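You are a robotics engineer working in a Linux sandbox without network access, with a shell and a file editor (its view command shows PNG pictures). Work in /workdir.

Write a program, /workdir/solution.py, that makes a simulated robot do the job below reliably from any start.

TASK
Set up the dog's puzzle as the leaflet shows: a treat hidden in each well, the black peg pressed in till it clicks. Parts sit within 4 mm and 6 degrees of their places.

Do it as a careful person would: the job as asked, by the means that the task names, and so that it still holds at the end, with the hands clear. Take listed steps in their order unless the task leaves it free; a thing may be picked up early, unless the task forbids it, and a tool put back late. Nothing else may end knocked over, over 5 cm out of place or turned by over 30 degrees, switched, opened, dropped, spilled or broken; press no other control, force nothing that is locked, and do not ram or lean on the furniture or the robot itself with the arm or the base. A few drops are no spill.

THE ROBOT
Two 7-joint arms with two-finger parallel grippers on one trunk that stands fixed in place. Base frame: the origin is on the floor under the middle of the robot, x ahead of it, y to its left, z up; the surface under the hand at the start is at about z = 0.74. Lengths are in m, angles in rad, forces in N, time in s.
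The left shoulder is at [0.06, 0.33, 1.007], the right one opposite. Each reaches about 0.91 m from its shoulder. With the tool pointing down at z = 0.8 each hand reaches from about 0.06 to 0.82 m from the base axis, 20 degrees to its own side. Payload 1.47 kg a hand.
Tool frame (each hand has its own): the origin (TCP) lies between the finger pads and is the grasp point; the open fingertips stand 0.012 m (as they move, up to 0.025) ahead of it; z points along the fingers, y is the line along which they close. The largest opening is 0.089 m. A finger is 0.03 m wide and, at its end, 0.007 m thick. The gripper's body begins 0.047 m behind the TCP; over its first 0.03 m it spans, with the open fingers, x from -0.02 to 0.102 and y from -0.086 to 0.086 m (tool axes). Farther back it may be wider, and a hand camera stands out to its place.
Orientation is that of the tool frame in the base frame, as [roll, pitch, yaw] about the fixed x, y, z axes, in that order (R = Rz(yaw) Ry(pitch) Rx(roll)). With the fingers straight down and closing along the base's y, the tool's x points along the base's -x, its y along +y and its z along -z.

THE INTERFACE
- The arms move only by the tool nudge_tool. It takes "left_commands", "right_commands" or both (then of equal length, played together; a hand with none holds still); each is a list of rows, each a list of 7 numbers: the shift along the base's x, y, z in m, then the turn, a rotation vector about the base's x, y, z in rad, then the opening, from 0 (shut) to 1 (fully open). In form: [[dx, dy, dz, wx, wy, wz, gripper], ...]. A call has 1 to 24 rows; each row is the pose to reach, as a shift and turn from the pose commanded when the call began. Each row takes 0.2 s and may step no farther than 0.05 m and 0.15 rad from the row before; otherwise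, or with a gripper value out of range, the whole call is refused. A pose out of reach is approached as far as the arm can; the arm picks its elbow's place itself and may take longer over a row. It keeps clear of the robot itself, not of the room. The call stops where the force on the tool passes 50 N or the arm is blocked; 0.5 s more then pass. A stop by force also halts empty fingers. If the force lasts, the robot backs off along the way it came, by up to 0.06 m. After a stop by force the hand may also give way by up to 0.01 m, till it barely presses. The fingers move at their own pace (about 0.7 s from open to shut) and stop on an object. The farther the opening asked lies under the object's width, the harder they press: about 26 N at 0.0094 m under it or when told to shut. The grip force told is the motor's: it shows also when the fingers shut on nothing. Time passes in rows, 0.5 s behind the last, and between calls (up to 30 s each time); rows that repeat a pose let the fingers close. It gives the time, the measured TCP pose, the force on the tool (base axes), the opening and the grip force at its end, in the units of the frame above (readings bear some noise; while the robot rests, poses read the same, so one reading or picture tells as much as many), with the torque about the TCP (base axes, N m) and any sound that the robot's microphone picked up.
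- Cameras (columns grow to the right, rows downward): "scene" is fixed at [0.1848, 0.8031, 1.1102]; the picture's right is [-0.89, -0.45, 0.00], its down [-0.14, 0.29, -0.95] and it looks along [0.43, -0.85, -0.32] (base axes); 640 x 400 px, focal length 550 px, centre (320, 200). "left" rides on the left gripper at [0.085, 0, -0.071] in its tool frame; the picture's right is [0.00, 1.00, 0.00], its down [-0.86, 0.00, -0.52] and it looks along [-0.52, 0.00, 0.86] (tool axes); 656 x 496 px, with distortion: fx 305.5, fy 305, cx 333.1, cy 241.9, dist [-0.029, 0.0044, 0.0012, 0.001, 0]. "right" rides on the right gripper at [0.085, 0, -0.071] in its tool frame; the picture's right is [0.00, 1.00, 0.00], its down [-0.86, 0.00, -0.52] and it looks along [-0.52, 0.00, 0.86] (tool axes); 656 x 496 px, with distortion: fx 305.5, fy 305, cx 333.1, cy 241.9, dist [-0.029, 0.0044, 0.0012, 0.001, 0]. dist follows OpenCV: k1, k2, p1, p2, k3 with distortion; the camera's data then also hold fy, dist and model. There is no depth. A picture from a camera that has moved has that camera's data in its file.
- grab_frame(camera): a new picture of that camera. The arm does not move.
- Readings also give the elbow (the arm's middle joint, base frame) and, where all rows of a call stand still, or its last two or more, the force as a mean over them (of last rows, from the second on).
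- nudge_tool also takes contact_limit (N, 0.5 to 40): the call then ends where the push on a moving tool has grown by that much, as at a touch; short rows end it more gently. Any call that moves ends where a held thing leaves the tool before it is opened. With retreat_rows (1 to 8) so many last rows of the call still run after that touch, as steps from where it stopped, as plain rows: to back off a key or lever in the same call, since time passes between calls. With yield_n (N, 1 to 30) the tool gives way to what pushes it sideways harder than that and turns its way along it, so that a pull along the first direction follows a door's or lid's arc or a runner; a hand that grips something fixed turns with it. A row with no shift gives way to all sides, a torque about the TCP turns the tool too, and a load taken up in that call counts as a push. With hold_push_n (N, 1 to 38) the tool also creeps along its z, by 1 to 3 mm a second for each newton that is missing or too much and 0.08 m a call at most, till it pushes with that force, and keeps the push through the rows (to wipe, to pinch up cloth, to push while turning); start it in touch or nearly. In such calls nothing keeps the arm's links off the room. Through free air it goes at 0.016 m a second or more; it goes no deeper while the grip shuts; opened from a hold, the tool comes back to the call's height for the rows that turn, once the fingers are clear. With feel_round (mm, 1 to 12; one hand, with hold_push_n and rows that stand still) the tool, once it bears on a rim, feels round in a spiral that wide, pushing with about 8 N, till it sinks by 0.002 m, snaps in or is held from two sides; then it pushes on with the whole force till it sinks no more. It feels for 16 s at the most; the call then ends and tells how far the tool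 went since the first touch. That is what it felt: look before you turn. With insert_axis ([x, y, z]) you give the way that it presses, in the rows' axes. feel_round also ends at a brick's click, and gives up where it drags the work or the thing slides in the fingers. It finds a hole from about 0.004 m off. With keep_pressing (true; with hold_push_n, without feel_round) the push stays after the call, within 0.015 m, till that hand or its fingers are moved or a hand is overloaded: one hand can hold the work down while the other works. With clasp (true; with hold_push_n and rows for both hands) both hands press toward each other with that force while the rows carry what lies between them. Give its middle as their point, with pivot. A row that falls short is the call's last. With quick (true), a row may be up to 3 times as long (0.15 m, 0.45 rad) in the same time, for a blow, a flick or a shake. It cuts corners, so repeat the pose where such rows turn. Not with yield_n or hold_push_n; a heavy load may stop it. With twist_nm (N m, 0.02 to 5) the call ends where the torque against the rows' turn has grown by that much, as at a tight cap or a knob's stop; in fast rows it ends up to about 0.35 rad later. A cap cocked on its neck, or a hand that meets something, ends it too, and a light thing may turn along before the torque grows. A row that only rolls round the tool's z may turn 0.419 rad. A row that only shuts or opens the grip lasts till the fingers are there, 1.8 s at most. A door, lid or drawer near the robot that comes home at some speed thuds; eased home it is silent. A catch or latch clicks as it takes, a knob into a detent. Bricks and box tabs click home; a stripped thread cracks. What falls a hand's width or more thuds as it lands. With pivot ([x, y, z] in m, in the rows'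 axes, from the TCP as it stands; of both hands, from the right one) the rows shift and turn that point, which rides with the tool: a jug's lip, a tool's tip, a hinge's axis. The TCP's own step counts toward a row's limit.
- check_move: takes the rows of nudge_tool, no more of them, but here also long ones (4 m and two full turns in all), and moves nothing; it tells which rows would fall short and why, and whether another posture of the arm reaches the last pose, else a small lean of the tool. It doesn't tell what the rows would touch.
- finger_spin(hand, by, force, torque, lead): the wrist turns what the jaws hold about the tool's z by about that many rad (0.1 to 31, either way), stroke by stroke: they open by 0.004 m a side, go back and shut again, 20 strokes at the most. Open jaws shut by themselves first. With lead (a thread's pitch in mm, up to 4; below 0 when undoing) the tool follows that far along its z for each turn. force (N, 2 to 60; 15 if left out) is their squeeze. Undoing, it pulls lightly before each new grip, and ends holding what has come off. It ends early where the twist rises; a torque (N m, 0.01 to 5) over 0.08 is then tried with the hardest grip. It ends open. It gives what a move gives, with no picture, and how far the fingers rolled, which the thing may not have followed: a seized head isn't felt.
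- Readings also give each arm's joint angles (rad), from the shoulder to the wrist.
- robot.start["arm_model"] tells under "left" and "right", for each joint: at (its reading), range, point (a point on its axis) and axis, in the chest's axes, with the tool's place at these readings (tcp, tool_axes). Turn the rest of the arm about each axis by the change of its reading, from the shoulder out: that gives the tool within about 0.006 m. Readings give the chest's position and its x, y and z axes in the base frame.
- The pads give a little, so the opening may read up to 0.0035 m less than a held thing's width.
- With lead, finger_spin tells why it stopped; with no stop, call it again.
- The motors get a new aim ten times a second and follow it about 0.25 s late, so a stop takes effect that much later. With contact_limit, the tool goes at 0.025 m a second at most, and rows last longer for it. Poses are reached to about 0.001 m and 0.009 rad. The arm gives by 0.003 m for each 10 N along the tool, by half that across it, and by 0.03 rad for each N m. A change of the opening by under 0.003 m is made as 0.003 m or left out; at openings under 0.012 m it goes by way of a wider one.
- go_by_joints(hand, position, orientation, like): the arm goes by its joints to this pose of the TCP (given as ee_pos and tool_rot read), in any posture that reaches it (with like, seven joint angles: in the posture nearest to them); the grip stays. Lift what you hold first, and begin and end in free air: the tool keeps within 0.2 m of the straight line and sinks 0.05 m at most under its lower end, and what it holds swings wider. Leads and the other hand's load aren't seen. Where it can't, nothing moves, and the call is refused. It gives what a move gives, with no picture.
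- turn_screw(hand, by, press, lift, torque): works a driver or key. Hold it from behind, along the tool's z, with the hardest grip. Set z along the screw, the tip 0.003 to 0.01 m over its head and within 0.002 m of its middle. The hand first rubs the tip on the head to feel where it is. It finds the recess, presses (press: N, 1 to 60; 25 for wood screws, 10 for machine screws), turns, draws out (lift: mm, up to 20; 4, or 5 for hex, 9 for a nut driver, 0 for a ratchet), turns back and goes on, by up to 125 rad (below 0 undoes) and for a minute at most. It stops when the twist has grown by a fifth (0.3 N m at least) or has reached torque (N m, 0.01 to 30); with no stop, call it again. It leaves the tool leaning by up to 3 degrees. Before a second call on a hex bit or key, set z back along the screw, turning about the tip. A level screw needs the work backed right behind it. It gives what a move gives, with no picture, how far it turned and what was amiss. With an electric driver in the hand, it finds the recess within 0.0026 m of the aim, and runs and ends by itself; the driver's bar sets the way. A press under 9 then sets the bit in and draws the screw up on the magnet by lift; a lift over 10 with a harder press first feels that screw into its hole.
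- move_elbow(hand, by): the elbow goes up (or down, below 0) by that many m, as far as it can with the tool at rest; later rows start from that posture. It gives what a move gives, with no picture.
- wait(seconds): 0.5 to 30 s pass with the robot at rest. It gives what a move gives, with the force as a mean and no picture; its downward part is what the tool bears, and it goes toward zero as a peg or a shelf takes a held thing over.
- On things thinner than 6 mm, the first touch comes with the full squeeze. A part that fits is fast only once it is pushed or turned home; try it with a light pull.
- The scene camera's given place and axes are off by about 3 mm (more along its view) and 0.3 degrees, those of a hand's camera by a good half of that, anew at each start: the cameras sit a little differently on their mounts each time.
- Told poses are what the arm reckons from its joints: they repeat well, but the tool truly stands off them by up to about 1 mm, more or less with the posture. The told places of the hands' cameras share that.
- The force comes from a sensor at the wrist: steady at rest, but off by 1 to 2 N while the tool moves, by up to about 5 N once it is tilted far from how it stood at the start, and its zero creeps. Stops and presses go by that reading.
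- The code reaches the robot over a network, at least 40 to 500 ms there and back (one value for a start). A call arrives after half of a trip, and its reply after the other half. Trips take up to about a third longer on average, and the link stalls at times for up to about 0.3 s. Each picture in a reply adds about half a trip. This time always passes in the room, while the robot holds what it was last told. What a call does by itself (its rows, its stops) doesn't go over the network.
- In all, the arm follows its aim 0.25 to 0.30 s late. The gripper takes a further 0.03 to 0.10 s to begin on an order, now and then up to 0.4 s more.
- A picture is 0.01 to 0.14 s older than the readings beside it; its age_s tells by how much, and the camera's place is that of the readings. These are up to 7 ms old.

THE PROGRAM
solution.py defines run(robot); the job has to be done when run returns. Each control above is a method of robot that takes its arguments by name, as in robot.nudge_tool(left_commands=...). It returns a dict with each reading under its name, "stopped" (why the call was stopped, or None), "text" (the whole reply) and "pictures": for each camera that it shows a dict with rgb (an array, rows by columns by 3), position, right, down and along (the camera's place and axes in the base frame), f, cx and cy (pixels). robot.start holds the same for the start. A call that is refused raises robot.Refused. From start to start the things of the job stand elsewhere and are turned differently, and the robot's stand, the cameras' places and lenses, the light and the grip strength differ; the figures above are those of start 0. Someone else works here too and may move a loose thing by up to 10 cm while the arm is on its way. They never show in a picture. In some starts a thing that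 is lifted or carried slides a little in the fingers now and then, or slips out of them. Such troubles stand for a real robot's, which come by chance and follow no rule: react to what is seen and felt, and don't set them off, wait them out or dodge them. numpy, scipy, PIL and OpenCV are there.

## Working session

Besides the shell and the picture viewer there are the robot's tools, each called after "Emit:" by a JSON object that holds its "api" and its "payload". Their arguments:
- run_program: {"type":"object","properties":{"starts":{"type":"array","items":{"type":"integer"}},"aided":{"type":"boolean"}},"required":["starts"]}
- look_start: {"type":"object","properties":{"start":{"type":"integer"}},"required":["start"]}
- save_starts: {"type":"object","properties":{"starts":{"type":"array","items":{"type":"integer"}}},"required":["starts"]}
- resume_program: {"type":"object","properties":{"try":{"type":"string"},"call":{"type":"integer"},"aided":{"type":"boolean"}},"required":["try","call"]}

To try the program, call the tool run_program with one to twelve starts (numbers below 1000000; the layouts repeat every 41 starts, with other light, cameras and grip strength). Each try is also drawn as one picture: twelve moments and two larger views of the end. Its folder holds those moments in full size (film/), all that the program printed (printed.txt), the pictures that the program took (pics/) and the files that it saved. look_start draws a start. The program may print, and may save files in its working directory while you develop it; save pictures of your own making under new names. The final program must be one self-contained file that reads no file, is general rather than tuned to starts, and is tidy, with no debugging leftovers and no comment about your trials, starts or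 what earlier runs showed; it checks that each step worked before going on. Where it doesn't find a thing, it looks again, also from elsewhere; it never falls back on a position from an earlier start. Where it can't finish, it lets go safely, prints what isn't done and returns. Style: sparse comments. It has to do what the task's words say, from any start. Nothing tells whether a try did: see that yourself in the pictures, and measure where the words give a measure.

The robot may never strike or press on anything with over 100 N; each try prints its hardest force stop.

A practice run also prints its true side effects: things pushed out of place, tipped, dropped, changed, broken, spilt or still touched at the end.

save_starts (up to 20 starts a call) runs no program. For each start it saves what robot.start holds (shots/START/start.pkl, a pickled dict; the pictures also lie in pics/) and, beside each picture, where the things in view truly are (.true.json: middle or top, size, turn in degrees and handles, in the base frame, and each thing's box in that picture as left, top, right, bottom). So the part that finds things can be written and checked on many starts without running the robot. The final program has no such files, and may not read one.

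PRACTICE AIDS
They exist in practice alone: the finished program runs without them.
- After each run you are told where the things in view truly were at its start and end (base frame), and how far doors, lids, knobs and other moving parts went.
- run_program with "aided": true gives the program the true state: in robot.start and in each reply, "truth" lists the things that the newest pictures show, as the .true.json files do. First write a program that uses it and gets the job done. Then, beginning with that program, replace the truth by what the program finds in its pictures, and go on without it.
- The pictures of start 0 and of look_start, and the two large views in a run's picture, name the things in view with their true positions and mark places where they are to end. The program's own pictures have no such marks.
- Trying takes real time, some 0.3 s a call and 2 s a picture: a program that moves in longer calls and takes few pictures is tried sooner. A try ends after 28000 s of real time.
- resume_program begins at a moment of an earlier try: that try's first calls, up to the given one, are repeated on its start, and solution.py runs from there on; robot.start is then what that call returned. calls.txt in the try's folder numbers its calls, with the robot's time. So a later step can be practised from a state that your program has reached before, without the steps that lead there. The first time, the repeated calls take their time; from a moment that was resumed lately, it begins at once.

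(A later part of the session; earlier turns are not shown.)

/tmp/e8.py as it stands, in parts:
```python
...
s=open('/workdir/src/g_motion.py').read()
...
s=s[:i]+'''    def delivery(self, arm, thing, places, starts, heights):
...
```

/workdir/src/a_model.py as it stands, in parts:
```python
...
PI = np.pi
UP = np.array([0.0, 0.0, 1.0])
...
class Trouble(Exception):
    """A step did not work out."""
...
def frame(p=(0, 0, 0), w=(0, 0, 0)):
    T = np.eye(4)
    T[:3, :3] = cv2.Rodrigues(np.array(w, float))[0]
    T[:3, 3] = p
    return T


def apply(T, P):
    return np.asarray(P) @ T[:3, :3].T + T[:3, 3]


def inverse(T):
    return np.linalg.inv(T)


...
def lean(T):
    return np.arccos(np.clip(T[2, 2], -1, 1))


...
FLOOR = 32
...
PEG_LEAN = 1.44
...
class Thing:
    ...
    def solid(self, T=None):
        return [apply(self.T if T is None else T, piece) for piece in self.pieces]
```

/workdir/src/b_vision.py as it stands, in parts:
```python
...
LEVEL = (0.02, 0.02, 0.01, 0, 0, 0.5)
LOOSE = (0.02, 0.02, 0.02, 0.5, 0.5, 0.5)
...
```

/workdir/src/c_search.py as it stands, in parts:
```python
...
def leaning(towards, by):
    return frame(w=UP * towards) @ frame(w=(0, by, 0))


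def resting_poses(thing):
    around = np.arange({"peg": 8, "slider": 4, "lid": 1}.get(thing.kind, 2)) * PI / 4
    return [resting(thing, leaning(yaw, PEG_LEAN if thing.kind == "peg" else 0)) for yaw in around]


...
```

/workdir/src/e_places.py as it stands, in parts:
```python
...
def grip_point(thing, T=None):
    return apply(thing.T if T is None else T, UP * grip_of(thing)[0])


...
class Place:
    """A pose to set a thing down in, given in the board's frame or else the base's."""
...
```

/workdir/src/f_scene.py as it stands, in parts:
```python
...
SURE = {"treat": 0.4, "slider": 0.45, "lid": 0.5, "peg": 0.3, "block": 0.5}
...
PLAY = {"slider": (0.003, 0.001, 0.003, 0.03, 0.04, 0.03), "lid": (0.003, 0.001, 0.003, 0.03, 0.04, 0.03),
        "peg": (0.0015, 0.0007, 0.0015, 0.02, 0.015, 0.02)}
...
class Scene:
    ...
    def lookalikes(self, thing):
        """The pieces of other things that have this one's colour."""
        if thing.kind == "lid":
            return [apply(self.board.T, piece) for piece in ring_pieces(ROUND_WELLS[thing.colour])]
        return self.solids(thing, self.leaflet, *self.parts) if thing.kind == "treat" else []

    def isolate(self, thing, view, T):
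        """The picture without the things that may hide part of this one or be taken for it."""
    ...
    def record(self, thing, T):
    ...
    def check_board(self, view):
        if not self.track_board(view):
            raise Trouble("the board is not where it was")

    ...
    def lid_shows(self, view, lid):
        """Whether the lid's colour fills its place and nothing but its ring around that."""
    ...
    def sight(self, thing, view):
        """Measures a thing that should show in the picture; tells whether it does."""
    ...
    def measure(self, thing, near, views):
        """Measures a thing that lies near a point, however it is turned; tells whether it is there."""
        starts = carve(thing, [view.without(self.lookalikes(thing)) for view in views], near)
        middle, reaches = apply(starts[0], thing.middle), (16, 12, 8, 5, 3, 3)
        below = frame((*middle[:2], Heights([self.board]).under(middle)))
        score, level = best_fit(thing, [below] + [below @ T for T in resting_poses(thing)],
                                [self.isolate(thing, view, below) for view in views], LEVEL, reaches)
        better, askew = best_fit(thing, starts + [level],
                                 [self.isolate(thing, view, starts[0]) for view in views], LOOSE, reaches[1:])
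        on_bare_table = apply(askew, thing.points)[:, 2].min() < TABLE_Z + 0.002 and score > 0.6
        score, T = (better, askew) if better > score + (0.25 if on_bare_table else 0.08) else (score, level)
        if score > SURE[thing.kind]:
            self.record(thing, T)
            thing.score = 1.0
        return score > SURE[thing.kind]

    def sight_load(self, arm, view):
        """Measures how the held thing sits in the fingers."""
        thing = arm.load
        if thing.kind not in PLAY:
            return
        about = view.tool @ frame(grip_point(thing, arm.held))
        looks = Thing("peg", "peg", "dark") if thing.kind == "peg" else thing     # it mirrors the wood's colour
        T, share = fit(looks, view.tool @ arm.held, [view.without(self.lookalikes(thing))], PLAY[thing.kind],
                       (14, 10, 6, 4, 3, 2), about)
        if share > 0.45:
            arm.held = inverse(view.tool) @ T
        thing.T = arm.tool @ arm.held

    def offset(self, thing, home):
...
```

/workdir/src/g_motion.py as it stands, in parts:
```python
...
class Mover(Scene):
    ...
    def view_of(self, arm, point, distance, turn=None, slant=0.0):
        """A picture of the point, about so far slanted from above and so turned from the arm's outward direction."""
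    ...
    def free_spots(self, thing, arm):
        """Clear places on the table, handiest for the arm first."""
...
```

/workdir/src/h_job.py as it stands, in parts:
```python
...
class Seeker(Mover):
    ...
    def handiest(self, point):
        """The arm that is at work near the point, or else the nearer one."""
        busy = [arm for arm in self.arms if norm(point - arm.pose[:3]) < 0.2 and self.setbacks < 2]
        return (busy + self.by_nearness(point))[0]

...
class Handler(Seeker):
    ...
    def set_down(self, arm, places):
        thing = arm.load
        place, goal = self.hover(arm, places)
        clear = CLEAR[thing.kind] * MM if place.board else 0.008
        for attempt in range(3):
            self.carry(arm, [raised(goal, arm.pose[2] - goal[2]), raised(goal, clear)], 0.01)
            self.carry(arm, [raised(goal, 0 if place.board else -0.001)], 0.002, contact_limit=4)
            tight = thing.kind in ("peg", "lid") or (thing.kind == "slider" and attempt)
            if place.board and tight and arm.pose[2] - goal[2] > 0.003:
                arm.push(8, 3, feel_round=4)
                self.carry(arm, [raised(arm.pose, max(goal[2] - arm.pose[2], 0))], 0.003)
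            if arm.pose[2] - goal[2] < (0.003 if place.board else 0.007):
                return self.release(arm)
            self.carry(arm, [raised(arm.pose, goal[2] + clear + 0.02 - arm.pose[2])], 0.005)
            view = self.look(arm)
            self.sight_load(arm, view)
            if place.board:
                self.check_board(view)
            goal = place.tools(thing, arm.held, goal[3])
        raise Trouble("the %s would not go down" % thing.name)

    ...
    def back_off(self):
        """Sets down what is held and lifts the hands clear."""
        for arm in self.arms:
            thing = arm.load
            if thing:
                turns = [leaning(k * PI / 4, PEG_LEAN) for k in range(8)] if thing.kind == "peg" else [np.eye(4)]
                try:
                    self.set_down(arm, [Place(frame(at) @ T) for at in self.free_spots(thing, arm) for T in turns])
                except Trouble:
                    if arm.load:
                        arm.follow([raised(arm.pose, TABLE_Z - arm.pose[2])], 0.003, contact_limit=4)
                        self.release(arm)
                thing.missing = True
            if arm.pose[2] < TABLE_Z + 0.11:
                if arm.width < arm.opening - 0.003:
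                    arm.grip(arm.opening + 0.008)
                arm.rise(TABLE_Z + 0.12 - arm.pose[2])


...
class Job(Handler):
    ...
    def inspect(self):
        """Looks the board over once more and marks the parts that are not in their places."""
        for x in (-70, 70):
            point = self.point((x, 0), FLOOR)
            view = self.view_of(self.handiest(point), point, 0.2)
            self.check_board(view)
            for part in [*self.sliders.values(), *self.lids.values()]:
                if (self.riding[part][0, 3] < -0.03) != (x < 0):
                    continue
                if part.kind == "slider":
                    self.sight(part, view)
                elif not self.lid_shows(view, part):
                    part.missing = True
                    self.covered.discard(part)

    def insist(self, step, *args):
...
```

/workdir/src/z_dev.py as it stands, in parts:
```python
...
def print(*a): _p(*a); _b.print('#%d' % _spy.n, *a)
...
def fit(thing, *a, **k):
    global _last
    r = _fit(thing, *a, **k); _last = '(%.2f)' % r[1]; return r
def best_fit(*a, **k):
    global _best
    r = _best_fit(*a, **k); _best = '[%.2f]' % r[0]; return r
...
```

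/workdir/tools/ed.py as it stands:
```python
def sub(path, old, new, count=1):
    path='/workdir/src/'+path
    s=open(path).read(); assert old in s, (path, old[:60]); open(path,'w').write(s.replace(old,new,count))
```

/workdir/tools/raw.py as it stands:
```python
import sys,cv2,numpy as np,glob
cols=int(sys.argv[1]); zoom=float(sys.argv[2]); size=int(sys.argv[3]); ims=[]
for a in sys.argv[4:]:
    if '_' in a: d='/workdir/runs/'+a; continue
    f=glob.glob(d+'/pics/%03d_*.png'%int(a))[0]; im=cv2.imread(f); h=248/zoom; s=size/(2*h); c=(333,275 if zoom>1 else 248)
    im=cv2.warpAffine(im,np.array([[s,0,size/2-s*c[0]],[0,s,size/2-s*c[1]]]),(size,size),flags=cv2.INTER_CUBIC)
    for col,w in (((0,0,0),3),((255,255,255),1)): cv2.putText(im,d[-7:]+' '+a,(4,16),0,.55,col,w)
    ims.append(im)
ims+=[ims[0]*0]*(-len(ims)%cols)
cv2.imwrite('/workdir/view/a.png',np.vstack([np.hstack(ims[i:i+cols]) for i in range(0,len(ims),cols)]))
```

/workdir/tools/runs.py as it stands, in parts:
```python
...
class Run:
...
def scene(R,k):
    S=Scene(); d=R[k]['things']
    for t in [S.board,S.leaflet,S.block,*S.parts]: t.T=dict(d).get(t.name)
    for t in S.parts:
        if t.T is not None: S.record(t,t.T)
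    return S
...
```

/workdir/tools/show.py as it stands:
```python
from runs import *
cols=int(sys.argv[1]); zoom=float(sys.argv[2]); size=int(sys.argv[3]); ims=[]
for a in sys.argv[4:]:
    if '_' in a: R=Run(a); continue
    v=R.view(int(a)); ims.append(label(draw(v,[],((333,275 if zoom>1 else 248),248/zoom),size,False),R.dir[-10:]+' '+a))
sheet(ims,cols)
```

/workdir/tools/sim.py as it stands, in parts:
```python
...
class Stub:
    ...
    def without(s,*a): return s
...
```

```bash
cd /workdir/tools; python t35.py 200 '02[0-2]_*' 024_start26 024_start20 024_start25 | paste - - | sed 's/  */ /g' | cut -c1-200
```

```text
020_start41 44 treat was True 0.85 lean 0.0 | err [ 0.41 -0.46 -1.15] yaw -94.0 tilt 0	 now True [ 0.41 -0.46 -1.15] lean 0.0 true 0
020_start45 21 treat was True 0.91 lean 0.0 | err [-0.97 -0.06 -0.46] yaw -77.0 tilt 0	 now True [-0.98 -0.05 -0.46] lean 0.0 true 0
020_start45 29 treat was True 0.78 lean 0.0 | err [-0.45 -1.18 -0.38] yaw -89.0 tilt 0	 now True [-0.45 -1.18 -0.38] lean 0.0 true 0
020_start45 53 peg was False 0.00 e	 now False None
020_start45 56 peg was True 0.77 lean 82.5 | err [-0.43 0.25 -1.52] yaw -47.0 tilt 82	 now True [-0.43 0.25 -1.52] lean 82.5 true 82
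020_start48 32 purple slider was True 0.84 lean 0.0 | err [ 1.15 -0.4 0.08] yaw 90.0 tilt 0	 now True [ 1.15 -0.41 0.08] lean 0.0 true 0
020_start48 40 peg was True 0.68 lean 82.5 | err [ 1.15 -0.08 -0.79] yaw 129.0 tilt 82	 now True [ 1.16 -0.08 -0.79] lean 82.5 true 82
020_start48 58 blue lid was True 0.83 lean 0.0 | err [ 0.55 -0.63 -0.15] yaw -114.0 tilt 0	 now True [ 0.54 -0.63 -0.16] lean 0.0 true 0
020_start55 23 green slider was True 0.94 lean 10.1 | err [ 0.2 0.07 -0.69] yaw 74.0 tilt 10	 now True [ 0.2 0.07 -0.69] lean 10.1 true 10
020_start55 36 purple slider was True 0.87 lean 0.0 | err [-1.23 -0.32 0.25] yaw 85.0 tilt 0	 now True [-1.23 -0.31 0.25] lean 0.0 true 0
020_start59 35 peg was True 0.67 lean 82.5 | err [-0.31 -1.3 -1.29] yaw 56.0 tilt 82	 now True [-0.31 -1.3 -1.29] lean 82.5 true 82
020_start59 39 peg was True 0.69 lean 82.5 | err [-0.22 -1.39 -1.02] yaw 56.0 tilt 82	 now True [-0.23 -1.39 -1.03] lean 82.5 true 82
020_start59 43 peg was True 0.66 lean 82.5 | err [-0.25 -1.37 -0.97] yaw 56.0 tilt 82	 now True [-0.25 -1.37 -0.97] lean 82.5 true 82
020_start59 47 peg was True 0.73 lean 82.5 | err [-0.3 -1.29 -1.74] yaw 56.0 tilt 82	 now True [-0.3 -1.28 -1.74] lean 82.5 true 82
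020_start59 51 peg was True 0.69 lean 82.5 | err [-0.29 -1.51 -1.33] yaw 56.0 tilt 82	 now True [-0.29 -1.51 -1.33] lean 82.5 true 82
020_start59 55 peg was True 0.67 lean 82.5 | err [-0.35 -1.27 -1.57] yaw 56.0 tilt 82	 now True [-0.35 -1.27 -1.57] lean 82.5 true 82
020_start59 59 peg was True 0.67 lean 82.5 | err [-0.12 -1.31 -1.26] yaw 56.0 tilt 82	 now True [-0.12 -1.31 -1.27] lean 82.5 true 82
020_start60 49 blue lid was True 0.89 lean 0.0 | err [ 0.4 1.08 -0.11] yaw -110.0 tilt 0	 now True [ 0.4 1.08 -0.11] lean 0.0 true 0
020_start60 58 blue lid was True 0.78 lean 122.0 | err [-0.6 -0.15 1.5 ] yaw 138.0 tilt 122	 now True [-0.59 -0.14 1.51] lean 122.0 true 122
020_start60 64 blue lid was True 0.90 lean 0.0 | err [ 0.29 -0.22 2.08] yaw 113.0 tilt 0	 now True [ 0.29 -0.21 2.08] lean 0.0 true 0
020_start60 69 blue lid was True 0.77 lean 0.0 | err [-0.66 0.53 2.06] yaw 113.0 tilt 0	 now True [-0.66 0.54 2.06] lean 0.0 true 0
021_start42 37 peg was True 0.79 lean 82.5 | err [ 0.88 2.06 -0.7 ] yaw 85.0 tilt 82	 now True [ 0.88 2.06 -0.7 ] lean 82.5 true 82
021_start42 43 peg was False 0.06 e	 now False None
021_start42 46 peg was True 0.77 lean 82.5 | err [ 0.15 2.21 -0.38] yaw -46.0 tilt 82	 now True [ 0.15 2.21 -0.39] lean 82.5 true 82
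021_start43 22 treat was True 0.94 lean 0.0 | err [ 0.47 0.24 -0.01] yaw -71.0 tilt 90	 now True [ 0.46 0.24 -0.01] lean 0.0 true 90
021_start43 30 green slider was True 0.84 lean 0.0 | err [ 0.04 -0.23 -0.11] yaw -148.0 tilt 0	 now True [ 0.04 -0.22 -0.12] lean 0.0 true 0
021_start44 27 orange slider was True 0.87 lean 0.0 | err [ 0.7 -0.21 0.12] yaw 31.0 tilt 0	 now True [ 0.7 -0.21 0.12] lean 0.0 true 0
021_start44 41 peg was False 0.00 e	 now False None
021_start44 44 peg was True 0.68 lean 82.5 | err [ 0.46 0.63 -0.35] yaw -126.0 tilt 82	 now True [ 0.46 0.63 -0.35] lean 82.5 true 82
021_start59 36 orange slider was True 0.81 lean 120.5 | err [-0.15 -0.81 -0.94] yaw -9.0 tilt 120	 now True [-0.15 -0.81 -0.95] lean 120.5 true 120
021_start59 41 orange slider was True 0.86 lean 120.9 | err [-0.27 -0.61 -0.67] yaw -9.0 tilt 120	 now True [-0.27 -0.61 -0.67] lean 120.9 true 120
021_start59 46 orange slider was True 0.81 lean 120.6 | err [-0.17 -0.77 -0.79] yaw -9.0 tilt 120	 now True [-0.17 -0.77 -0.79] lean 120.6 true 120
021_start59 51 orange slider was True 0.82 lean 120.6 | err [-0.07 -0.72 -0.62] yaw -9.0 tilt 120	 now True [-0.07 -0.72 -0.62] lean 120.6 true 120
021_start59 57 orange slider was True 0.89 lean 0.0 | err [-1.15 -0.24 -0.07] yaw -29.0 tilt 0	 now True [-1.15 -0.24 -0.07] lean 0.0 true 0
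021_start59 72 peg was True 0.69 lean 82.5 | err [-0.66 -0.45 -1.45] yaw -12.0 tilt 82	 now True [-0.66 -0.45 -1.45] lean 82.5 true 82
022_start46 30 purple slider was True 0.91 lean 0.0 | err [-0.05 -0.3 -0.37] yaw 99.0 tilt 0	 now True [-0.05 -0.3 -0.37] lean 0.0 true 0
022_start46 35 purple slider was True 0.90 lean 0.0 | err [-0.28 0.7 -0.42] yaw 99.0 tilt 0	 now True [-0.28 0.7 -0.42] lean 0.0 true 0
022_start46 45 peg was True 0.74 lean 82.5 | err [-1.09 0.34 -1.1 ] yaw 93.0 tilt 82	 now True [-1.08 0.32 -1.07] lean 82.5 true 82
022_start49 40 peg was False 0.00 e	 now False None
022_start49 43 peg was True 0.69 lean 82.5 | err [ 0.64 0.64 -0.58] yaw -169.0 tilt 82	 now True [ 0.64 0.64 -0.58] lean 82.5 true 82
022_start49 64 yellow lid was True 0.92 lean 0.0 | err [-0.07 0.77 -0.06] yaw -40.0 tilt 0	 now True [-0.07 0.77 -0.06] lean 0.0 true 0
022_start49 72 red lid was True 0.86 lean 0.0 | err [0.06 0.03 0.07] yaw -59.0 tilt 0	 now True [0.06 0.03 0.07] lean 0.0 true 0
022_start50 26 treat was True 0.81 lean 0.0 | err [ 0.28 1.18 -0.45] yaw -105.0 tilt 0	 now True [ 0.28 1.18 -0.45] lean 0.0 true 0
022_start50 34 green slider was True 0.88 lean 0.0 | err [0.63 0.87 0.26] yaw 116.0 tilt 0	 now True [0.63 0.87 0.26] lean 0.0 true 0
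022_start50 56 peg was False 0.00 e	 now False None
022_start50 60 peg was False 0.00 e	 now False None
022_start50 63 peg was False 0.00 e	 now False None
022_start50 66 peg was False 0.12 e	 now False None
022_start50 72 peg was False 0.09 e	 now False None
022_start50 75 peg was False 0.00 e	 now False None
022_start50 79 peg was False 0.00 e	 now False None
022_start50 85 peg was False 0.00 e	 now False None
022_start50 88 peg was False 0.06 e	 now False None
022_start50 94 peg was False 0.10 e	 now False None
022_start50 97 peg was False 0.00 e	 now False None
022_start50 101 peg was False 0.00 e	 now False None
022_start50 107 peg was False 0.00 e	 now False None
022_start50 113 peg was False 0.08 e	 now False None
022_start50 116 peg was False 0.00 e	 now False None
022_start50 119 peg was False 0.04 e	 now False None
022_start50 123 peg was False 0.00 e	 now False None
022_start50 127 peg was False 0.00 e	 now False None
022_start50 132 peg was False 0.00 e	 now False None
022_start50 138 peg was False 0.10 e	 now False None
022_start50 141 peg was False 0.07 e	 now False None
022_start50 145 peg was False 0.00 e	 now False None
022_start50 151 peg was False 0.00 e	 now False None
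022_start50 157 peg was False 0.00 e	 now False None
022_start50 160 peg was False 0.09 e	 now False None
022_start50 163 peg was False 0.06 e	 now False None
022_start50 167 peg was False 0.00 e	 now False None
022_start50 171 peg was False 0.04 e	 now False None
022_start50 176 peg was False 0.10 e	 now False None
022_start50 179 peg was False 0.00 e	 now False None
022_start50 185 peg was False 0.10 e	 now False None
022_start50 188 peg was False 0.07 e	 now False None
022_start50 191 peg was False 0.00 e	 now False None
022_start50 195 peg was False 0.00 e	 now False None
022_start50 201 peg was False 0.00 e	 now False None
022_start50 207 peg was False 0.08 e	 now False None
022_start50 210 peg was False 0.00 e	 now False None
022_start50 214 peg was False 0.00 e	 now False None
022_start50 219 peg was False 0.00 e	 now False None
022_start50 223 peg was False 0.06 e	 now False None
022_start50 226 peg was False 0.00 e	 now False None
022_start50 229 peg was False 0.06 e	 now False None
022_start51 38 peg was True 0.74 lean 82.5 | err [-0.24 -0.06 -0.51] yaw -13.0 tilt 82	 now True [-0.24 -0.06 -0.52] lean 82.5 true 82
022_start51 45 peg was True 0.38 lean 57.1 | err [-0.35 0.2 0.15] yaw 100.0 tilt 57	 now True [ 3.61 -9.5 -9.77] lean 82.5 true 57
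022_start51 66 yellow lid was True 0.67 lean 0.0 | err [-0.66 1.03 0.83] yaw -47.0 tilt 0	 now True [-0.66 1.03 0.83] lean 0.0 true 0
022_start52 27 orange slider was True 0.88 lean 0.0 | err [-0.04 0.7 0.1 ] yaw 29.0 tilt 0	 now True [-0.04 0.7 0.1 ] lean 0.0 true 0
022_start52 44 peg was True 0.72 lean 82.5 | err [ 0.38 0.61 -0.46] yaw 64.0 tilt 82	 now True [ 0.38 0.61 -0.46] lean 82.5 true 82
022_start52 50 peg was False 0.00 e	 now False None
022_start52 53 peg was True 0.74 lean 82.5 | err [-0.37 -0.19 -0.44] yaw 116.0 tilt 82	 now True [-0.37 -0.19 -0.44] lean 82.5 true 82
022_start53 18 treat was True 0.92 lean 0.0 | err [ 1.13 -1.52 -0.41] yaw -89.0 tilt 0	 now True [ 1.13 -1.52 -0.41] lean 0.0 true 0
022_start53 43 purple slider was True 0.86 lean 0.0 | err [ 0.93 -0.96 0.2 ] yaw -89.0 tilt 0	 now True [ 0.94 -0.96 0.2 ] lean 0.0 true 0
022_start53 62 blue lid was True 0.78 lean 0.0 | err [ 0.52 -1.19 0.16] yaw 65.0 tilt 0	 now True [ 0.53 -1.19 0.15] lean 0.0 true 0
022_start53 70 yellow lid was True 0.88 lean 0.0 | err [-0.51 -0.79 0.09] yaw 169.0 tilt 0	 now True [-0.51 -0.79 0.08] lean 0.0 true 0
022_start54 15 treat was True 0.93 lean 0.0 | err [ 0.5 0.99 -0.75] yaw -110.0 tilt 0	 now True [ 0.5 0.99 -0.75] lean 0.0 true 0
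022_start54 27 treat was True 0.92 lean 0.0 | err [ 1.01 1.05 -0.13] yaw 7.0 tilt 90	 now True [ 1.01 1.04 -0.13] lean 0.0 true 90
022_start54 50 purple slider was True 0.95 lean 120.3 | err [ 1.07 -0.45 -0.27] yaw -6.0 tilt 120	 now True [ 1.07 -0.45 -0.26] lean 120.3 true 120
022_start54 56 purple slider was True 0.92 lean 120.1 | err [ 0.94 -0.18 -0.31] yaw 60.0 tilt 120	 now True [ 0.94 -0.18 -0.32] lean 120.1 true 120
022_start54 62 purple slider was True 0.93 lean 0.0 | err [ 0.15 -1.03 -0. ] yaw -86.0 tilt 0	 now True [ 0.15 -1.03 -0. ] lean 0.0 true 0
022_start54 76 peg was True 0.70 lean 82.5 | err [ 0.94 -0.12 -0.86] yaw -117.0 tilt 82	 now True [ 0.94 -0.12 -0.86] lean 82.5 true 82
022_start54 104 red lid was True 0.92 lean 0.0 | err [0.79 0.93 0.09] yaw 63.0 tilt 0	 now True [0.79 0.93 0.09] lean 0.0 true 0
024_start26 21 treat was True 0.86 lean 84.3 | err [1.27 1.15 0.95] yaw -104.0 tilt 0	 now True [0.64 1.65 1.19] lean 0.0 true 0
024_start26 43 peg was True 0.72 lean 82.5 | err [-0.77 -1. -0.5 ] yaw 13.0 tilt 82	 now True [-0.77 -1. -0.5 ] lean 82.5 true 82
024_start20 50 blue lid was True 0.86 lean 0.0 | err [-0.77 0.04 0.22] yaw 117.0 tilt 0	 now True [-0.77 0.04 0.22] lean 0.0 true 0
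024_start25 47 treat was True 0.89 lean 0.0 | err [ 0.14 -0.7 -1.32] yaw -70.0 tilt 0	 now True [ 0.13 -0.7 -1.32] lean 0.0 true 0
```

```bash
cd /workdir; for f in runs/01[2-9]_*/log.txt runs/02[0-4]_*/log.txt; do grep -H -A9 "sight_load.* peg .*lean [0-9]\.[0-9] " $f | grep "feel_round" | sed -e 's/.*runs.//' -e 's/log.txt//' -e "s/{'hold_push_n.*feel_round': 4}//" | cut -c1-250; done
```

```text
013_start7/-#288 t593 l set_down<bring  [603.6 -70.3 809.5] F [0.8, -0.2, 0.6] op 23.9/24 {'stopped': 'stopped in row 3 (left hand): it sank and bears again, or is held from two sides', 'the left tool went since the first touch': [-0.0001, -0.0005, -
014_start10/-#170 t352 r set_down<bring  [ 477.9 -100.   810. ] F [1.1, 0.1, 1.6] op 23.5/28 {'stopped': 'stopped in row 3 (right hand): it sank and bears again, or is held from two sides', 'the right tool went since the first touch': [-0.0005, 0.000
014_start5/-#169 t334 r set_down<bring  [ 509.6 -189.4  819.4] F [-0.1, -0.1, 0.5] op 23.5/28 {'stopped': 'stopped in row 3 (right hand): it sank and bears again, or is held from two sides', 'the right tool went since the first touch': [0.0024, -0.00
014_start6/-#180 t355 r set_down<bring  [557.  -26.9 814.3] F [0.1, 0.5, 1.5] op 24.0/28 {'stopped': 'stopped in row 3 (right hand): it sank and bears again, or is held from two sides', 'the right tool went since the first touch': [-0.0005, -0.0002, 
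015_start12/-#249 t472 r set_down<bring  [ 506.5 -156.7  811.1] F [0.4, 2.2, 0.5] op 23.5/28 {'stopped': 'stopped in row 3 (right hand): it sank and bears again, or is held from two sides', 'the right tool went since the first touch': [-0.0008, -0.00
015_start13/-#206 t392 r set_down<bring  [ 656.4 -148.4  815.5] F [0.2, 0.4, 1.8] op 23.8/28 {'stopped': 'stopped in row 3 (right hand): it sank and bears again, or is held from two sides', 'the right tool went since the first touch': [-0.0006, 0.000
015_start19/-#188 t388 r set_down<bring  [632.8  19.7 815.1] F [1.7, 0.7, 2.6] op 23.6/28 {'stopped': 'stopped in row 3 (right hand): it sank and bears again, or is held from two sides', 'the right tool went since the first touch': [0.0005, 0.0003, -
017_start18/-#189 t374 r set_down<bring  [579.5  47.6 811.4] F [-1.0, 0.1, 1.6] op 23.5/28 {'stopped': 'stopped in row 3 (right hand): it sank and bears again, or is held from two sides', 'the right tool went since the first touch': [0.0002, 0.0001, 
017_start19/-#166 t358 r set_down<bring  [632.3  20.1 815.5] F [1.0, 0.0, 2.3] op 23.6/28 {'stopped': 'stopped in row 3 (right hand): it sank and bears again, or is held from two sides', 'the right tool went since the first touch': [0.0005, -0.0003, 
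017_start4/-#191 t368 r set_down<bring  [ 633.2 -148.8  814.8] F [1.2, 0.0, 0.6] op 24.0/25 {'stopped': 'stopped in row 3 (right hand): it sank and bears again, or is held from two sides', 'the right tool went since the first touch': [-0.0009, -0.000
018_start41/-#171 t369 r set_down<bring  [484.6 -33.  811.4] F [0.9, 1.0, 1.5] op 23.7/28 {'stopped': 'stopped in row 3 (right hand): it sank and bears again, or is held from two sides', 'the right tool went since the first touch': [-0.0006, 0.0002, 
018_start42/-#164 t313 l set_down<bring  [516.6   9.8 811.9] F [-0.6, -0.5, 1.1] op 24.0/28 {'stopped': 'stopped in row 3 (left hand): it sank and bears again, or is held from two sides', 'the left tool went since the first touch': [0.0004, -0.0014, 
018_start44/-#187 t371 r set_down<bring  [ 585.  -124.8  814.9] F [0.0, 0.8, 0.4] op 23.6/28 {'stopped': 'stopped in row 3 (right hand): it sank and bears again, or is held from two sides', 'the right tool went since the first touch': [-0.0003, -0.00
018_start47/-#189 t374 r set_down<bring  [558.3 -27.1 814.5] F [-1.1, 1.2, 1.7] op 24.0/28 {'stopped': 'stopped in row 3 (right hand): it sank and bears again, or is held from two sides', 'the right tool went since the first touch': [0.0, 0.0005, -0.
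019_start53/-#200 t377 r set_down<bring  [ 506.  -159.3  817.3] F [0.3, 0.5, 1.1] op 23.9/28 {'stopped': 'stopped in row 3 (right hand): it sank and bears again, or is held from two sides', 'the right tool went since the first touch': [-0.0013, -0.00
019_start56/-#178 t411 r set_down<bring  [619.9  47.1 809.6] F [0.2, 0.2, 0.6] op 23.6/28 {'stopped': 'stopped in row 3 (right hand): it sank and bears again, or is held from two sides', 'the right tool went since the first touch': [0.0005, 0.0002, -
019_start59/-#200 t426 r set_down<bring  [579.2  47.9 812.9] F [-0.7, 0.0, 0.8] op 23.5/28 {'stopped': 'stopped in row 3 (right hand): it sank and bears again, or is held from two sides', 'the right tool went since the first touch': [0.0, 0.0006, -0.
021_start42/-#227 t465 r set_down<bring  [517.4  10.2 810.9] F [0.1, -0.3, 1.2] op 23.6/28 {'stopped': 'stopped in row 3 (right hand): it sank and bears again, or is held from two sides', 'the right tool went since the first touch': [0.0, -0.0018, -0
021_start44/-#205 t432 r set_down<bring  [ 566.8 -100.1  811.7] F [1.8, 0.3, 1.2] op 23.6/28 {'stopped': 'stopped in row 3 (right hand): it sank and bears again, or is held from two sides', 'the right tool went since the first touch': [-0.0011, -0.00
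022_start47/-#177 t374 r set_down<bring  [557.7 -27.  814.5] F [-0.9, 1.3, 1.7] op 24.0/28 {'stopped': 'stopped in row 3 (right hand): it sank and bears again, or is held from two sides', 'the right tool went since the first touch': [-0.0005, 0.0002,
022_start49/-#204 t464 r set_down<bring  [521.6   5.2 810.2] F [-0.5, 2.1, 1.9] op 23.7/28 {'stopped': 'stopped in row 3 (right hand): it sank and bears again, or is held from two sides', 'the right tool went since the first touch': [-0.0015, -0.0006
022_start53/-#208 t413 r set_down<bring  [ 506.2 -158.3  816.1] F [0.4, 0.7, 0.0] op 23.9/28 {'stopped': 'stopped in row 3 (right hand): it sank and bears again, or is held from two sides', 'the right tool went since the first touch': [0.0002, -0.001
024_start20/-#173 t342 r set_down<bring  [ 644.8 -102.1  812.6] F [0.9, 0.3, 0.4] op 23.6/28 {'stopped': 'stopped in row 3 (right hand): it sank and bears again, or is held from two sides', 'the right tool went since the first touch': [-0.0021, -0.00
024_start26/-#199 t416 r set_down<bring  [530.2 -13.5 812.1] F [3.7, 1.0, 1.3] op 23.7/28 {'stopped': 'stopped in row 3 (right hand): it sank and bears again, or is held from two sides', 'the right tool went since the first touch': [0.0005, 0.0008, -
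```

```bash
cd /workdir/tools; python - <<'E'
from ed import sub
sub('f_scene.py','''        score, level = best_fit(thing, [below] + [below @ T for T in resting_poses(thing)],
                                [self.isolate(thing, view, below) for view in views], LEVEL, reaches)
        better, askew = best_fit(thing, starts + [level],
                                 [self.isolate(thing, view, starts[0]) for view in views], LOOSE, reaches[1:])
''','''        clear = [self.isolate(thing, view, starts[0]) for view in views]
        under_lips = [self.isolate(thing, view, below) for view in views] if thing.kind == "slider" else clear
        score, level = best_fit(thing, [below] + [below @ T for T in resting_poses(thing)], under_lips, LEVEL, reaches)
        better, askew = best_fit(thing, starts + [level], clear, LOOSE, reaches[1:])
''')
sub('f_scene.py','''        if score > SURE[thing.kind]:
            self.record(thing, T)
            thing.score = 1.0
''','''        if thing.kind == "treat":       # a cube, so any face may be its top
            turns = Rotation.create_group("O").as_rotvec()
            T = min((T @ frame(thing.middle, w) @ frame(-thing.middle) for w in turns), key=lean)
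        if score > SURE[thing.kind]:
            self.record(thing, T)
            thing.score = 1.0
''')
sub('f_scene.py','''        """Measures how the held thing sits in the fingers."""
        thing = arm.load
        if thing.kind not in PLAY:
            return
        about = view.tool @ frame(grip_point(thing, arm.held))
        looks = Thing("peg", "peg", "dark") if thing.kind == "peg" else thing     # it mirrors the wood's colour
        T, share = fit(looks, view.tool @ arm.held, [view.without(self.lookalikes(thing))], PLAY[thing.kind],
                       (14, 10, 6, 4, 3, 2), about)
        if share > 0.45:
            arm.held = inverse(view.tool) @ T
        thing.T = arm.tool @ arm.held
''','''        """Measures how the held thing sits in the fingers; tells whether it has not swung round in them."""
        thing = arm.load
        if thing.kind not in PLAY:
            return True
        about = view.tool @ frame(grip_point(thing, arm.held))
        looks, swings, others = thing, (), self.lookalikes(thing)
        if thing.kind == "peg":         # it mirrors the wood's colour, and a knob in shadow is as dark
            looks, swings = Thing("peg", "peg", "dark"), (-0.65, -0.5, -0.35, -0.2, 0.2, 0.35, 0.5, 0.65)
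            others = [piece for slider in self.sliders.values() if slider in self.riding for piece in slider.solid()[1:]]
        view, rest = view.without(others), inverse(about) @ view.tool @ arm.held
        fits = [fit(looks, about @ frame(w=(0, by, 0)) @ rest, [view], PLAY[thing.kind], (14, 10, 6, 4, 3, 2), about)
                for by in (0, *swings)]
        best = np.argmax([share + 0.13 * (k == 0) for k, (_, share) in enumerate(fits)])
        T, share = fits[best]
        if share > 0.45:
            arm.held = inverse(view.tool) @ T
        thing.T = arm.tool @ arm.held
        return best == 0
''')
E
cat > t34.py <<'E'
"""share of the in-hand peg fit against a supposed turn, with and without the knobs masked"""
from runs import *
turns=np.array([-.65,-.5,-.35,-.2,0,.2,.35,.5,.65])
def cases():
    for d in sorted(glob.glob('/workdir/runs/01[7-9]_*')+glob.glob('/workdir/runs/02[0-24]_*')):
        if not os.path.exists(d+'/looks.pkl'): continue
        R=Run(os.path.basename(d))
        for k,l in enumerate(R.L,1):
            if l['load']=='peg' and l['chain'].startswith('hover') and lean(l['tool']@l['held'])<.3: yield os.path.basename(d),k
def curve(v,held,S,mask):
    peg=Thing('peg','peg','dark'); about=v.tool@frame(apply(held,UP*.045)); out=[]
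    if mask: v=v.without([p for s in S.sliders.values() for p in s.solid()[1:]])
    for by in turns:
        T,share=fit(peg,about@frame(w=(0,by,0))@inverse(about)@v.tool@held,[v],PLAY['peg'],(14,10,6,4,3,2),about)
        out.append(share)
        if by==0: tip=(inverse(v.tool)@T-held)[:3,3]*1000
    out=np.array(out); g=np.delete(out,4)
    return '%.2f gain %5.2f at %5.2f tip %-20s'%(out[4],g.max()-out[4],np.delete(turns,4)[g.argmax()],tip)
def one(c):
    R=Run(c[0]); l=R[c[1]]; v=R.view(c[1]); S=scene(R,c[1])
    return '%-12s %3d '%c+curve(v,l['held'],S,0)+' | '+curve(v,l['held'],S,1)
if __name__=='__main__':
    from multiprocessing import Pool
    for o in Pool(2).imap(one,list(cases())): print(o,flush=True)
    R=Run('024_start20'); d='/workdir/runs/023_start20/pics/'; grey=view(d+'011_right').grey
    for k in (219,222,230): print(k,*[curve(view(d+'%d_right'%k,.0236,grey,R[36]['mount']),R[37]['held'],scene(R,37),m) for m in (0,1)])
E
python t34.py
```

```text
017_start12   38 0.67 gain -0.02 at  0.20 tip [ 0.54 -0.37  0.61]  | 0.78 gain -0.01 at -0.20 tip [ 0.21 -0.47  0.9 ] 
017_start18   44 0.81 gain -0.13 at  0.35 tip [ 0.96 -0.24 -0.28]  | 0.81 gain -0.13 at  0.35 tip [ 0.96 -0.24 -0.28] 
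017_start19   36 0.64 gain -0.02 at  0.20 tip [0.92 2.08 0.76]     | 0.63 gain -0.02 at  0.20 tip [0.92 2.08 0.78]    
017_start4    40 0.74 gain -0.15 at  0.20 tip [ 0.15 -0.39  0.58]  | 0.75 gain -0.16 at  0.20 tip [ 0.04 -0.34  0.75] 
017_start45   39 0.76 gain -0.15 at  0.20 tip [1.28 1.49 0.49]     | 0.76 gain -0.14 at -0.20 tip [1.28 1.58 0.51]    
017_start7    42 0.72 gain  0.02 at -0.20 tip [-0.19  0.25  0.21]  | 0.75 gain -0.02 at -0.20 tip [-0.26  0.29  0.39] 
018_start41   37 0.95 gain -0.04 at  0.20 tip [ 0.03  0.33 -0.45]  | 0.95 gain -0.04 at  0.20 tip [ 0.03  0.33 -0.45] 
018_start42   36 0.64 gain  0.07 at  0.20 tip [0.94 1.14 1.28]     | 0.65 gain  0.13 at -0.20 tip [0.7  1.23 1.5 ]    
018_start44   40 0.80 gain -0.06 at  0.20 tip [ 1.18 -0.02 -0.7 ]  | 0.75 gain -0.03 at  0.20 tip [ 1.08  0.07 -0.6 ] 
018_start46   41 0.91 gain -0.12 at  0.20 tip [-0.02  0.16  0.09]  | 0.91 gain -0.12 at  0.20 tip [-0.02  0.16  0.09] 
018_start47   44 0.87 gain -0.08 at  0.20 tip [ 1.12 -0.16 -0.3 ]  | 0.86 gain -0.10 at  0.20 tip [ 1.05 -0.09 -0.23] 
018_start49   39 0.75 gain -0.05 at -0.20 tip [0.57 0.02 0.83]     | 0.84 gain -0.17 at -0.20 tip [0.53 0.08 0.89]    
018_start50   48 0.93 gain -0.23 at  0.20 tip [-0.7  -1.32 -0.76]  | 0.93 gain -0.23 at  0.20 tip [-0.7  -1.32 -0.76] 
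018_start52   35 0.64 gain -0.12 at  0.20 tip [-0.18  0.73  0.08]  | 0.68 gain -0.10 at -0.35 tip [-0.41  1.01  0.36] 
019_start53   49 0.49 gain  0.10 at  0.35 tip [-0.06  0.39 -0.09]  | 0.76 gain  0.02 at -0.20 tip [-0.24  0.45  0.15] 
019_start54   48 0.63 gain -0.01 at  0.20 tip [1.09 0.09 0.71]     | 0.79 gain -0.02 at -0.20 tip [ 0.58 -0.04  1.15] 
019_start56   38 0.70 gain -0.04 at  0.20 tip [ 0.05 -0.06 -0.36]  | 0.70 gain -0.04 at  0.20 tip [ 0.05 -0.06 -0.36] 
019_start57   36 0.86 gain -0.16 at  0.20 tip [ 0.87 -1.09  0.36]  | 0.86 gain -0.16 at  0.20 tip [ 0.87 -1.09  0.36] 
019_start58   36 0.95 gain -0.15 at  0.20 tip [-0.29 -0.64 -0.14]  | 0.95 gain -0.15 at  0.20 tip [-0.29 -0.64 -0.14] 
019_start59   47 0.75 gain -0.06 at  0.20 tip [ 1.28 -0.03  0.18]  | 0.75 gain -0.06 at  0.20 tip [ 1.28 -0.03  0.18] 
019_start60   36 0.78 gain -0.13 at  0.20 tip [ 0.37 -1.96  0.81]  | 0.78 gain -0.14 at  0.20 tip [ 0.37 -1.96  0.81] 
020_start41   37 0.69 gain -0.12 at  0.20 tip [0.45 0.16 0.13]     | 0.79 gain -0.12 at  0.20 tip [0.33 0.24 0.23]    
020_start45   61 0.65 gain  0.05 at  0.20 tip [ 0.56  0.32 -0.52]  | 0.82 gain -0.01 at  0.20 tip [ 0.35  0.23 -0.32] 
020_start48   45 0.91 gain -0.17 at  0.20 tip [ 0.49 -1.46 -0.57]  | 0.91 gain -0.17 at  0.20 tip [ 0.49 -1.46 -0.57] 
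020_start55   46 0.78 gain -0.05 at  0.20 tip [2.41 1.66 1.28]     | 0.78 gain -0.05 at  0.20 tip [2.41 1.66 1.28]    
020_start60   36 0.80 gain -0.15 at  0.20 tip [ 0.23 -1.29  0.82]  | 0.79 gain -0.14 at  0.20 tip [ 0.25 -1.29  0.8 ] 
021_start42   55 0.66 gain  0.07 at  0.20 tip [ 0.68 -0.71  0.53]  | 0.78 gain -0.01 at  0.20 tip [ 0.22 -0.58  0.96] 
021_start43   47 0.63 gain  0.04 at  0.20 tip [ 0.8  -1.17  0.11]  | 0.80 gain -0.04 at  0.20 tip [ 0.57 -1.1   0.34] 
021_start44   49 0.73 gain -0.02 at  0.35 tip [ 1.74 -0.76  0.21]  | 0.73 gain -0.02 at  0.35 tip [ 1.74 -0.76  0.21] 
021_start59   77 0.78 gain -0.05 at  0.20 tip [ 2.37  0.34 -0.56]  | 0.78 gain -0.05 at  0.20 tip [ 2.37  0.34 -0.56] 
022_start46   53 0.66 gain  0.02 at  0.20 tip [ 1.59 -0.21  0.08]  | 0.77 gain -0.04 at  0.20 tip [ 0.72 -0.05  0.7 ] 
022_start47   39 0.87 gain -0.10 at  0.20 tip [ 0.89 -0.09 -0.44]  | 0.86 gain -0.09 at  0.20 tip [ 0.72 -0.01 -0.3 ] 
022_start49   48 0.86 gain -0.09 at  0.20 tip [ 1.06 -0.91  0.  ]  | 0.86 gain -0.09 at  0.20 tip [ 1.06 -0.91  0.  ] 
022_start51   50 0.40 gain  0.39 at -0.35 tip [-0.76  0.07 -0.55]  | 0.40 gain  0.39 at -0.35 tip [-0.76  0.07 -0.55] 
022_start52   58 0.62 gain -0.13 at  0.20 tip [0.29 0.14 0.27]     | 0.64 gain -0.14 at -0.50 tip [0.07 0.3  0.5 ]    
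022_start53   50 0.56 gain  0.01 at  0.35 tip [-0.07  0.82 -0.54]  | 0.82 gain -0.05 at -0.20 tip [-0.26  0.88 -0.38] 
022_start54   85 0.71 gain -0.07 at  0.20 tip [ 0.5  -1.37  0.67]  | 0.89 gain -0.14 at  0.20 tip [ 0.3  -1.29  0.86] 
024_start20   37 0.76 gain -0.04 at  0.20 tip [ 1.52  0.92 -0.53]  | 0.76 gain -0.05 at  0.20 tip [ 1.52  0.92 -0.53] 
024_start24   44 0.72 gain -0.10 at  0.20 tip [ 1.47  0.71 -0.06]  | 0.72 gain -0.16 at  0.20 tip [1.34 0.63 0.15]    
024_start25   37 0.71 gain -0.02 at  0.20 tip [ 0.48 -0.23 -0.1 ]  | 0.71 gain -0.03 at  0.20 tip [ 0.42 -0.28 -0.03] 
024_start26   48 0.74 gain -0.03 at  0.20 tip [ 0.86 -1.26 -0.56]  | 0.85 gain -0.02 at  0.20 tip [ 0.45 -1.03 -0.21] 
219 0.31 gain  0.59 at -0.50 tip [-0.45  0.35 -0.04]  0.31 gain  0.59 at -0.50 tip [-0.45  0.35 -0.04] 
222 0.48 gain  0.22 at -0.35 tip [2.93 0.96 1.04]     0.49 gain  0.29 at -0.35 tip [-0.12  0.57  0.01] 
230 0.37 gain  0.35 at -0.50 tip [ 0.74  2.43 -0.12]  0.20 gain  0.57 at -0.50 tip [0.06 1.04 0.22]    
```

```bash
cd /workdir/tools; python - <<'E'
from ed import sub
sub('f_scene.py','''        """Measures how the held thing sits in the fingers; tells whether it has not swung round in them."""
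        thing = arm.load
        if thing.kind not in PLAY:
            return True
''','''        """Measures how the held thing sits in the fingers."""
        thing = arm.load
        if thing.kind not in PLAY:
            return
''')
sub('f_scene.py','''            others = [piece for slider in self.sliders.values() if slider in self.riding for piece in slider.solid()[1:]]
''','''            others = [piece for part in self.sliders.values() if part in self.riding for piece in part.solid()[1:]]
''')
sub('f_scene.py','share + 0.13 * (k == 0)','share + 0.16 * (k == 0)')
sub('f_scene.py','''        return best == 0
''','''        if best:
            raise Trouble("the %s has swung round in the fingers" % thing.name)
''')
sub('h_job.py','''        for attempt in range(3):
''','''        for attempt in range(1 if thing.kind == "peg" else 3):      # a miss may have turned the peg in the fingers
''')
sub('h_job.py','''                turns = [leaning(k * PI / 4, PEG_LEAN) for k in range(8)] if thing.kind == "peg" else [np.eye(4)]
                try:
                    self.set_down(arm, [Place(frame(at) @ T) for at in self.free_spots(thing, arm) for T in turns])
''','''                leans = (PEG_LEAN, 1.1, 0.8, 0.5) if thing.kind == "peg" else (0,)
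                try:
                    self.set_down(arm, [Place(frame(at) @ leaning(k * PI / 4, by), cost=-3 * (by - leans[0]))
                                        for at in self.free_spots(thing, arm) for by in leans
                                        for k in range(8 if by else 1)])
''')
sub('h_job.py','''        """Looks the board over once more and marks the parts that are not in their places."""
        for x in (-70, 70):
            point = self.point((x, 0), FLOOR)
            view = self.view_of(self.handiest(point), point, 0.2)
            self.check_board(view)
            for part in [*self.sliders.values(), *self.lids.values()]:
                if (self.riding[part][0, 3] < -0.03) != (x < 0):
                    continue
                if part.kind == "slider":
                    self.sight(part, view)
                elif not self.lid_shows(view, part):
                    part.missing = True
                    self.covered.discard(part)
''','''        """Looks the lids over once more; the peg keeps the sliders where they are."""
        for lid in self.lids.values():
            view = self.view_of(self.handiest(lid.centre), lid.centre, 0.2)
            self.check_board(view)
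            if not self.lid_shows(view, lid):
                lid.missing = True
                self.covered.discard(lid)
''')
E
python show.py 3 2 500 024_start26 19 20 25; python raw.py 2 1 100 023_start25 0 2>/dev/null; ls ../runs/023_start25/pics | grep png | tr '\n' ' '; python show.py 3 2 500 024_start26 19 20 25
```

```text
000_left.png 000_right.png 000_scene.png 007_right.png 010_right.png 012_right.png 015_right.png 019_right.png 023_left.png 026_left.png 029_left.png 031_left.png 035_left.png 038_left.png 046_left.png 054_left.png 057_left.png 065_left.png 072_left.png 074_left.png 081_left.png 083_left.png 086_left.png 088_left.png 091_left.png 098_left.png 105_left.png 109_right.png 116_right.png 123_right.png 135_right.png 138_right.png 145_right.png 151_right.png 164_right.png 166_right.png 173_right.png 180_right.png 191_right.png 194_right.png 199_right.png 201_right.png 209_right.png 214_right.png 216_right.png 223_right.png 232_left.png 238_left.png 245_left.png 247_left.png 253_left.png 260_left.png 262_left.png 268_left.png 275_left.png 278_right.png 285_right.png 293_right.png 297_left.png 303_left.png 308_left.png 311_left.png 317_left.png 325_left.png 327_left.png 330_left.png 
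```

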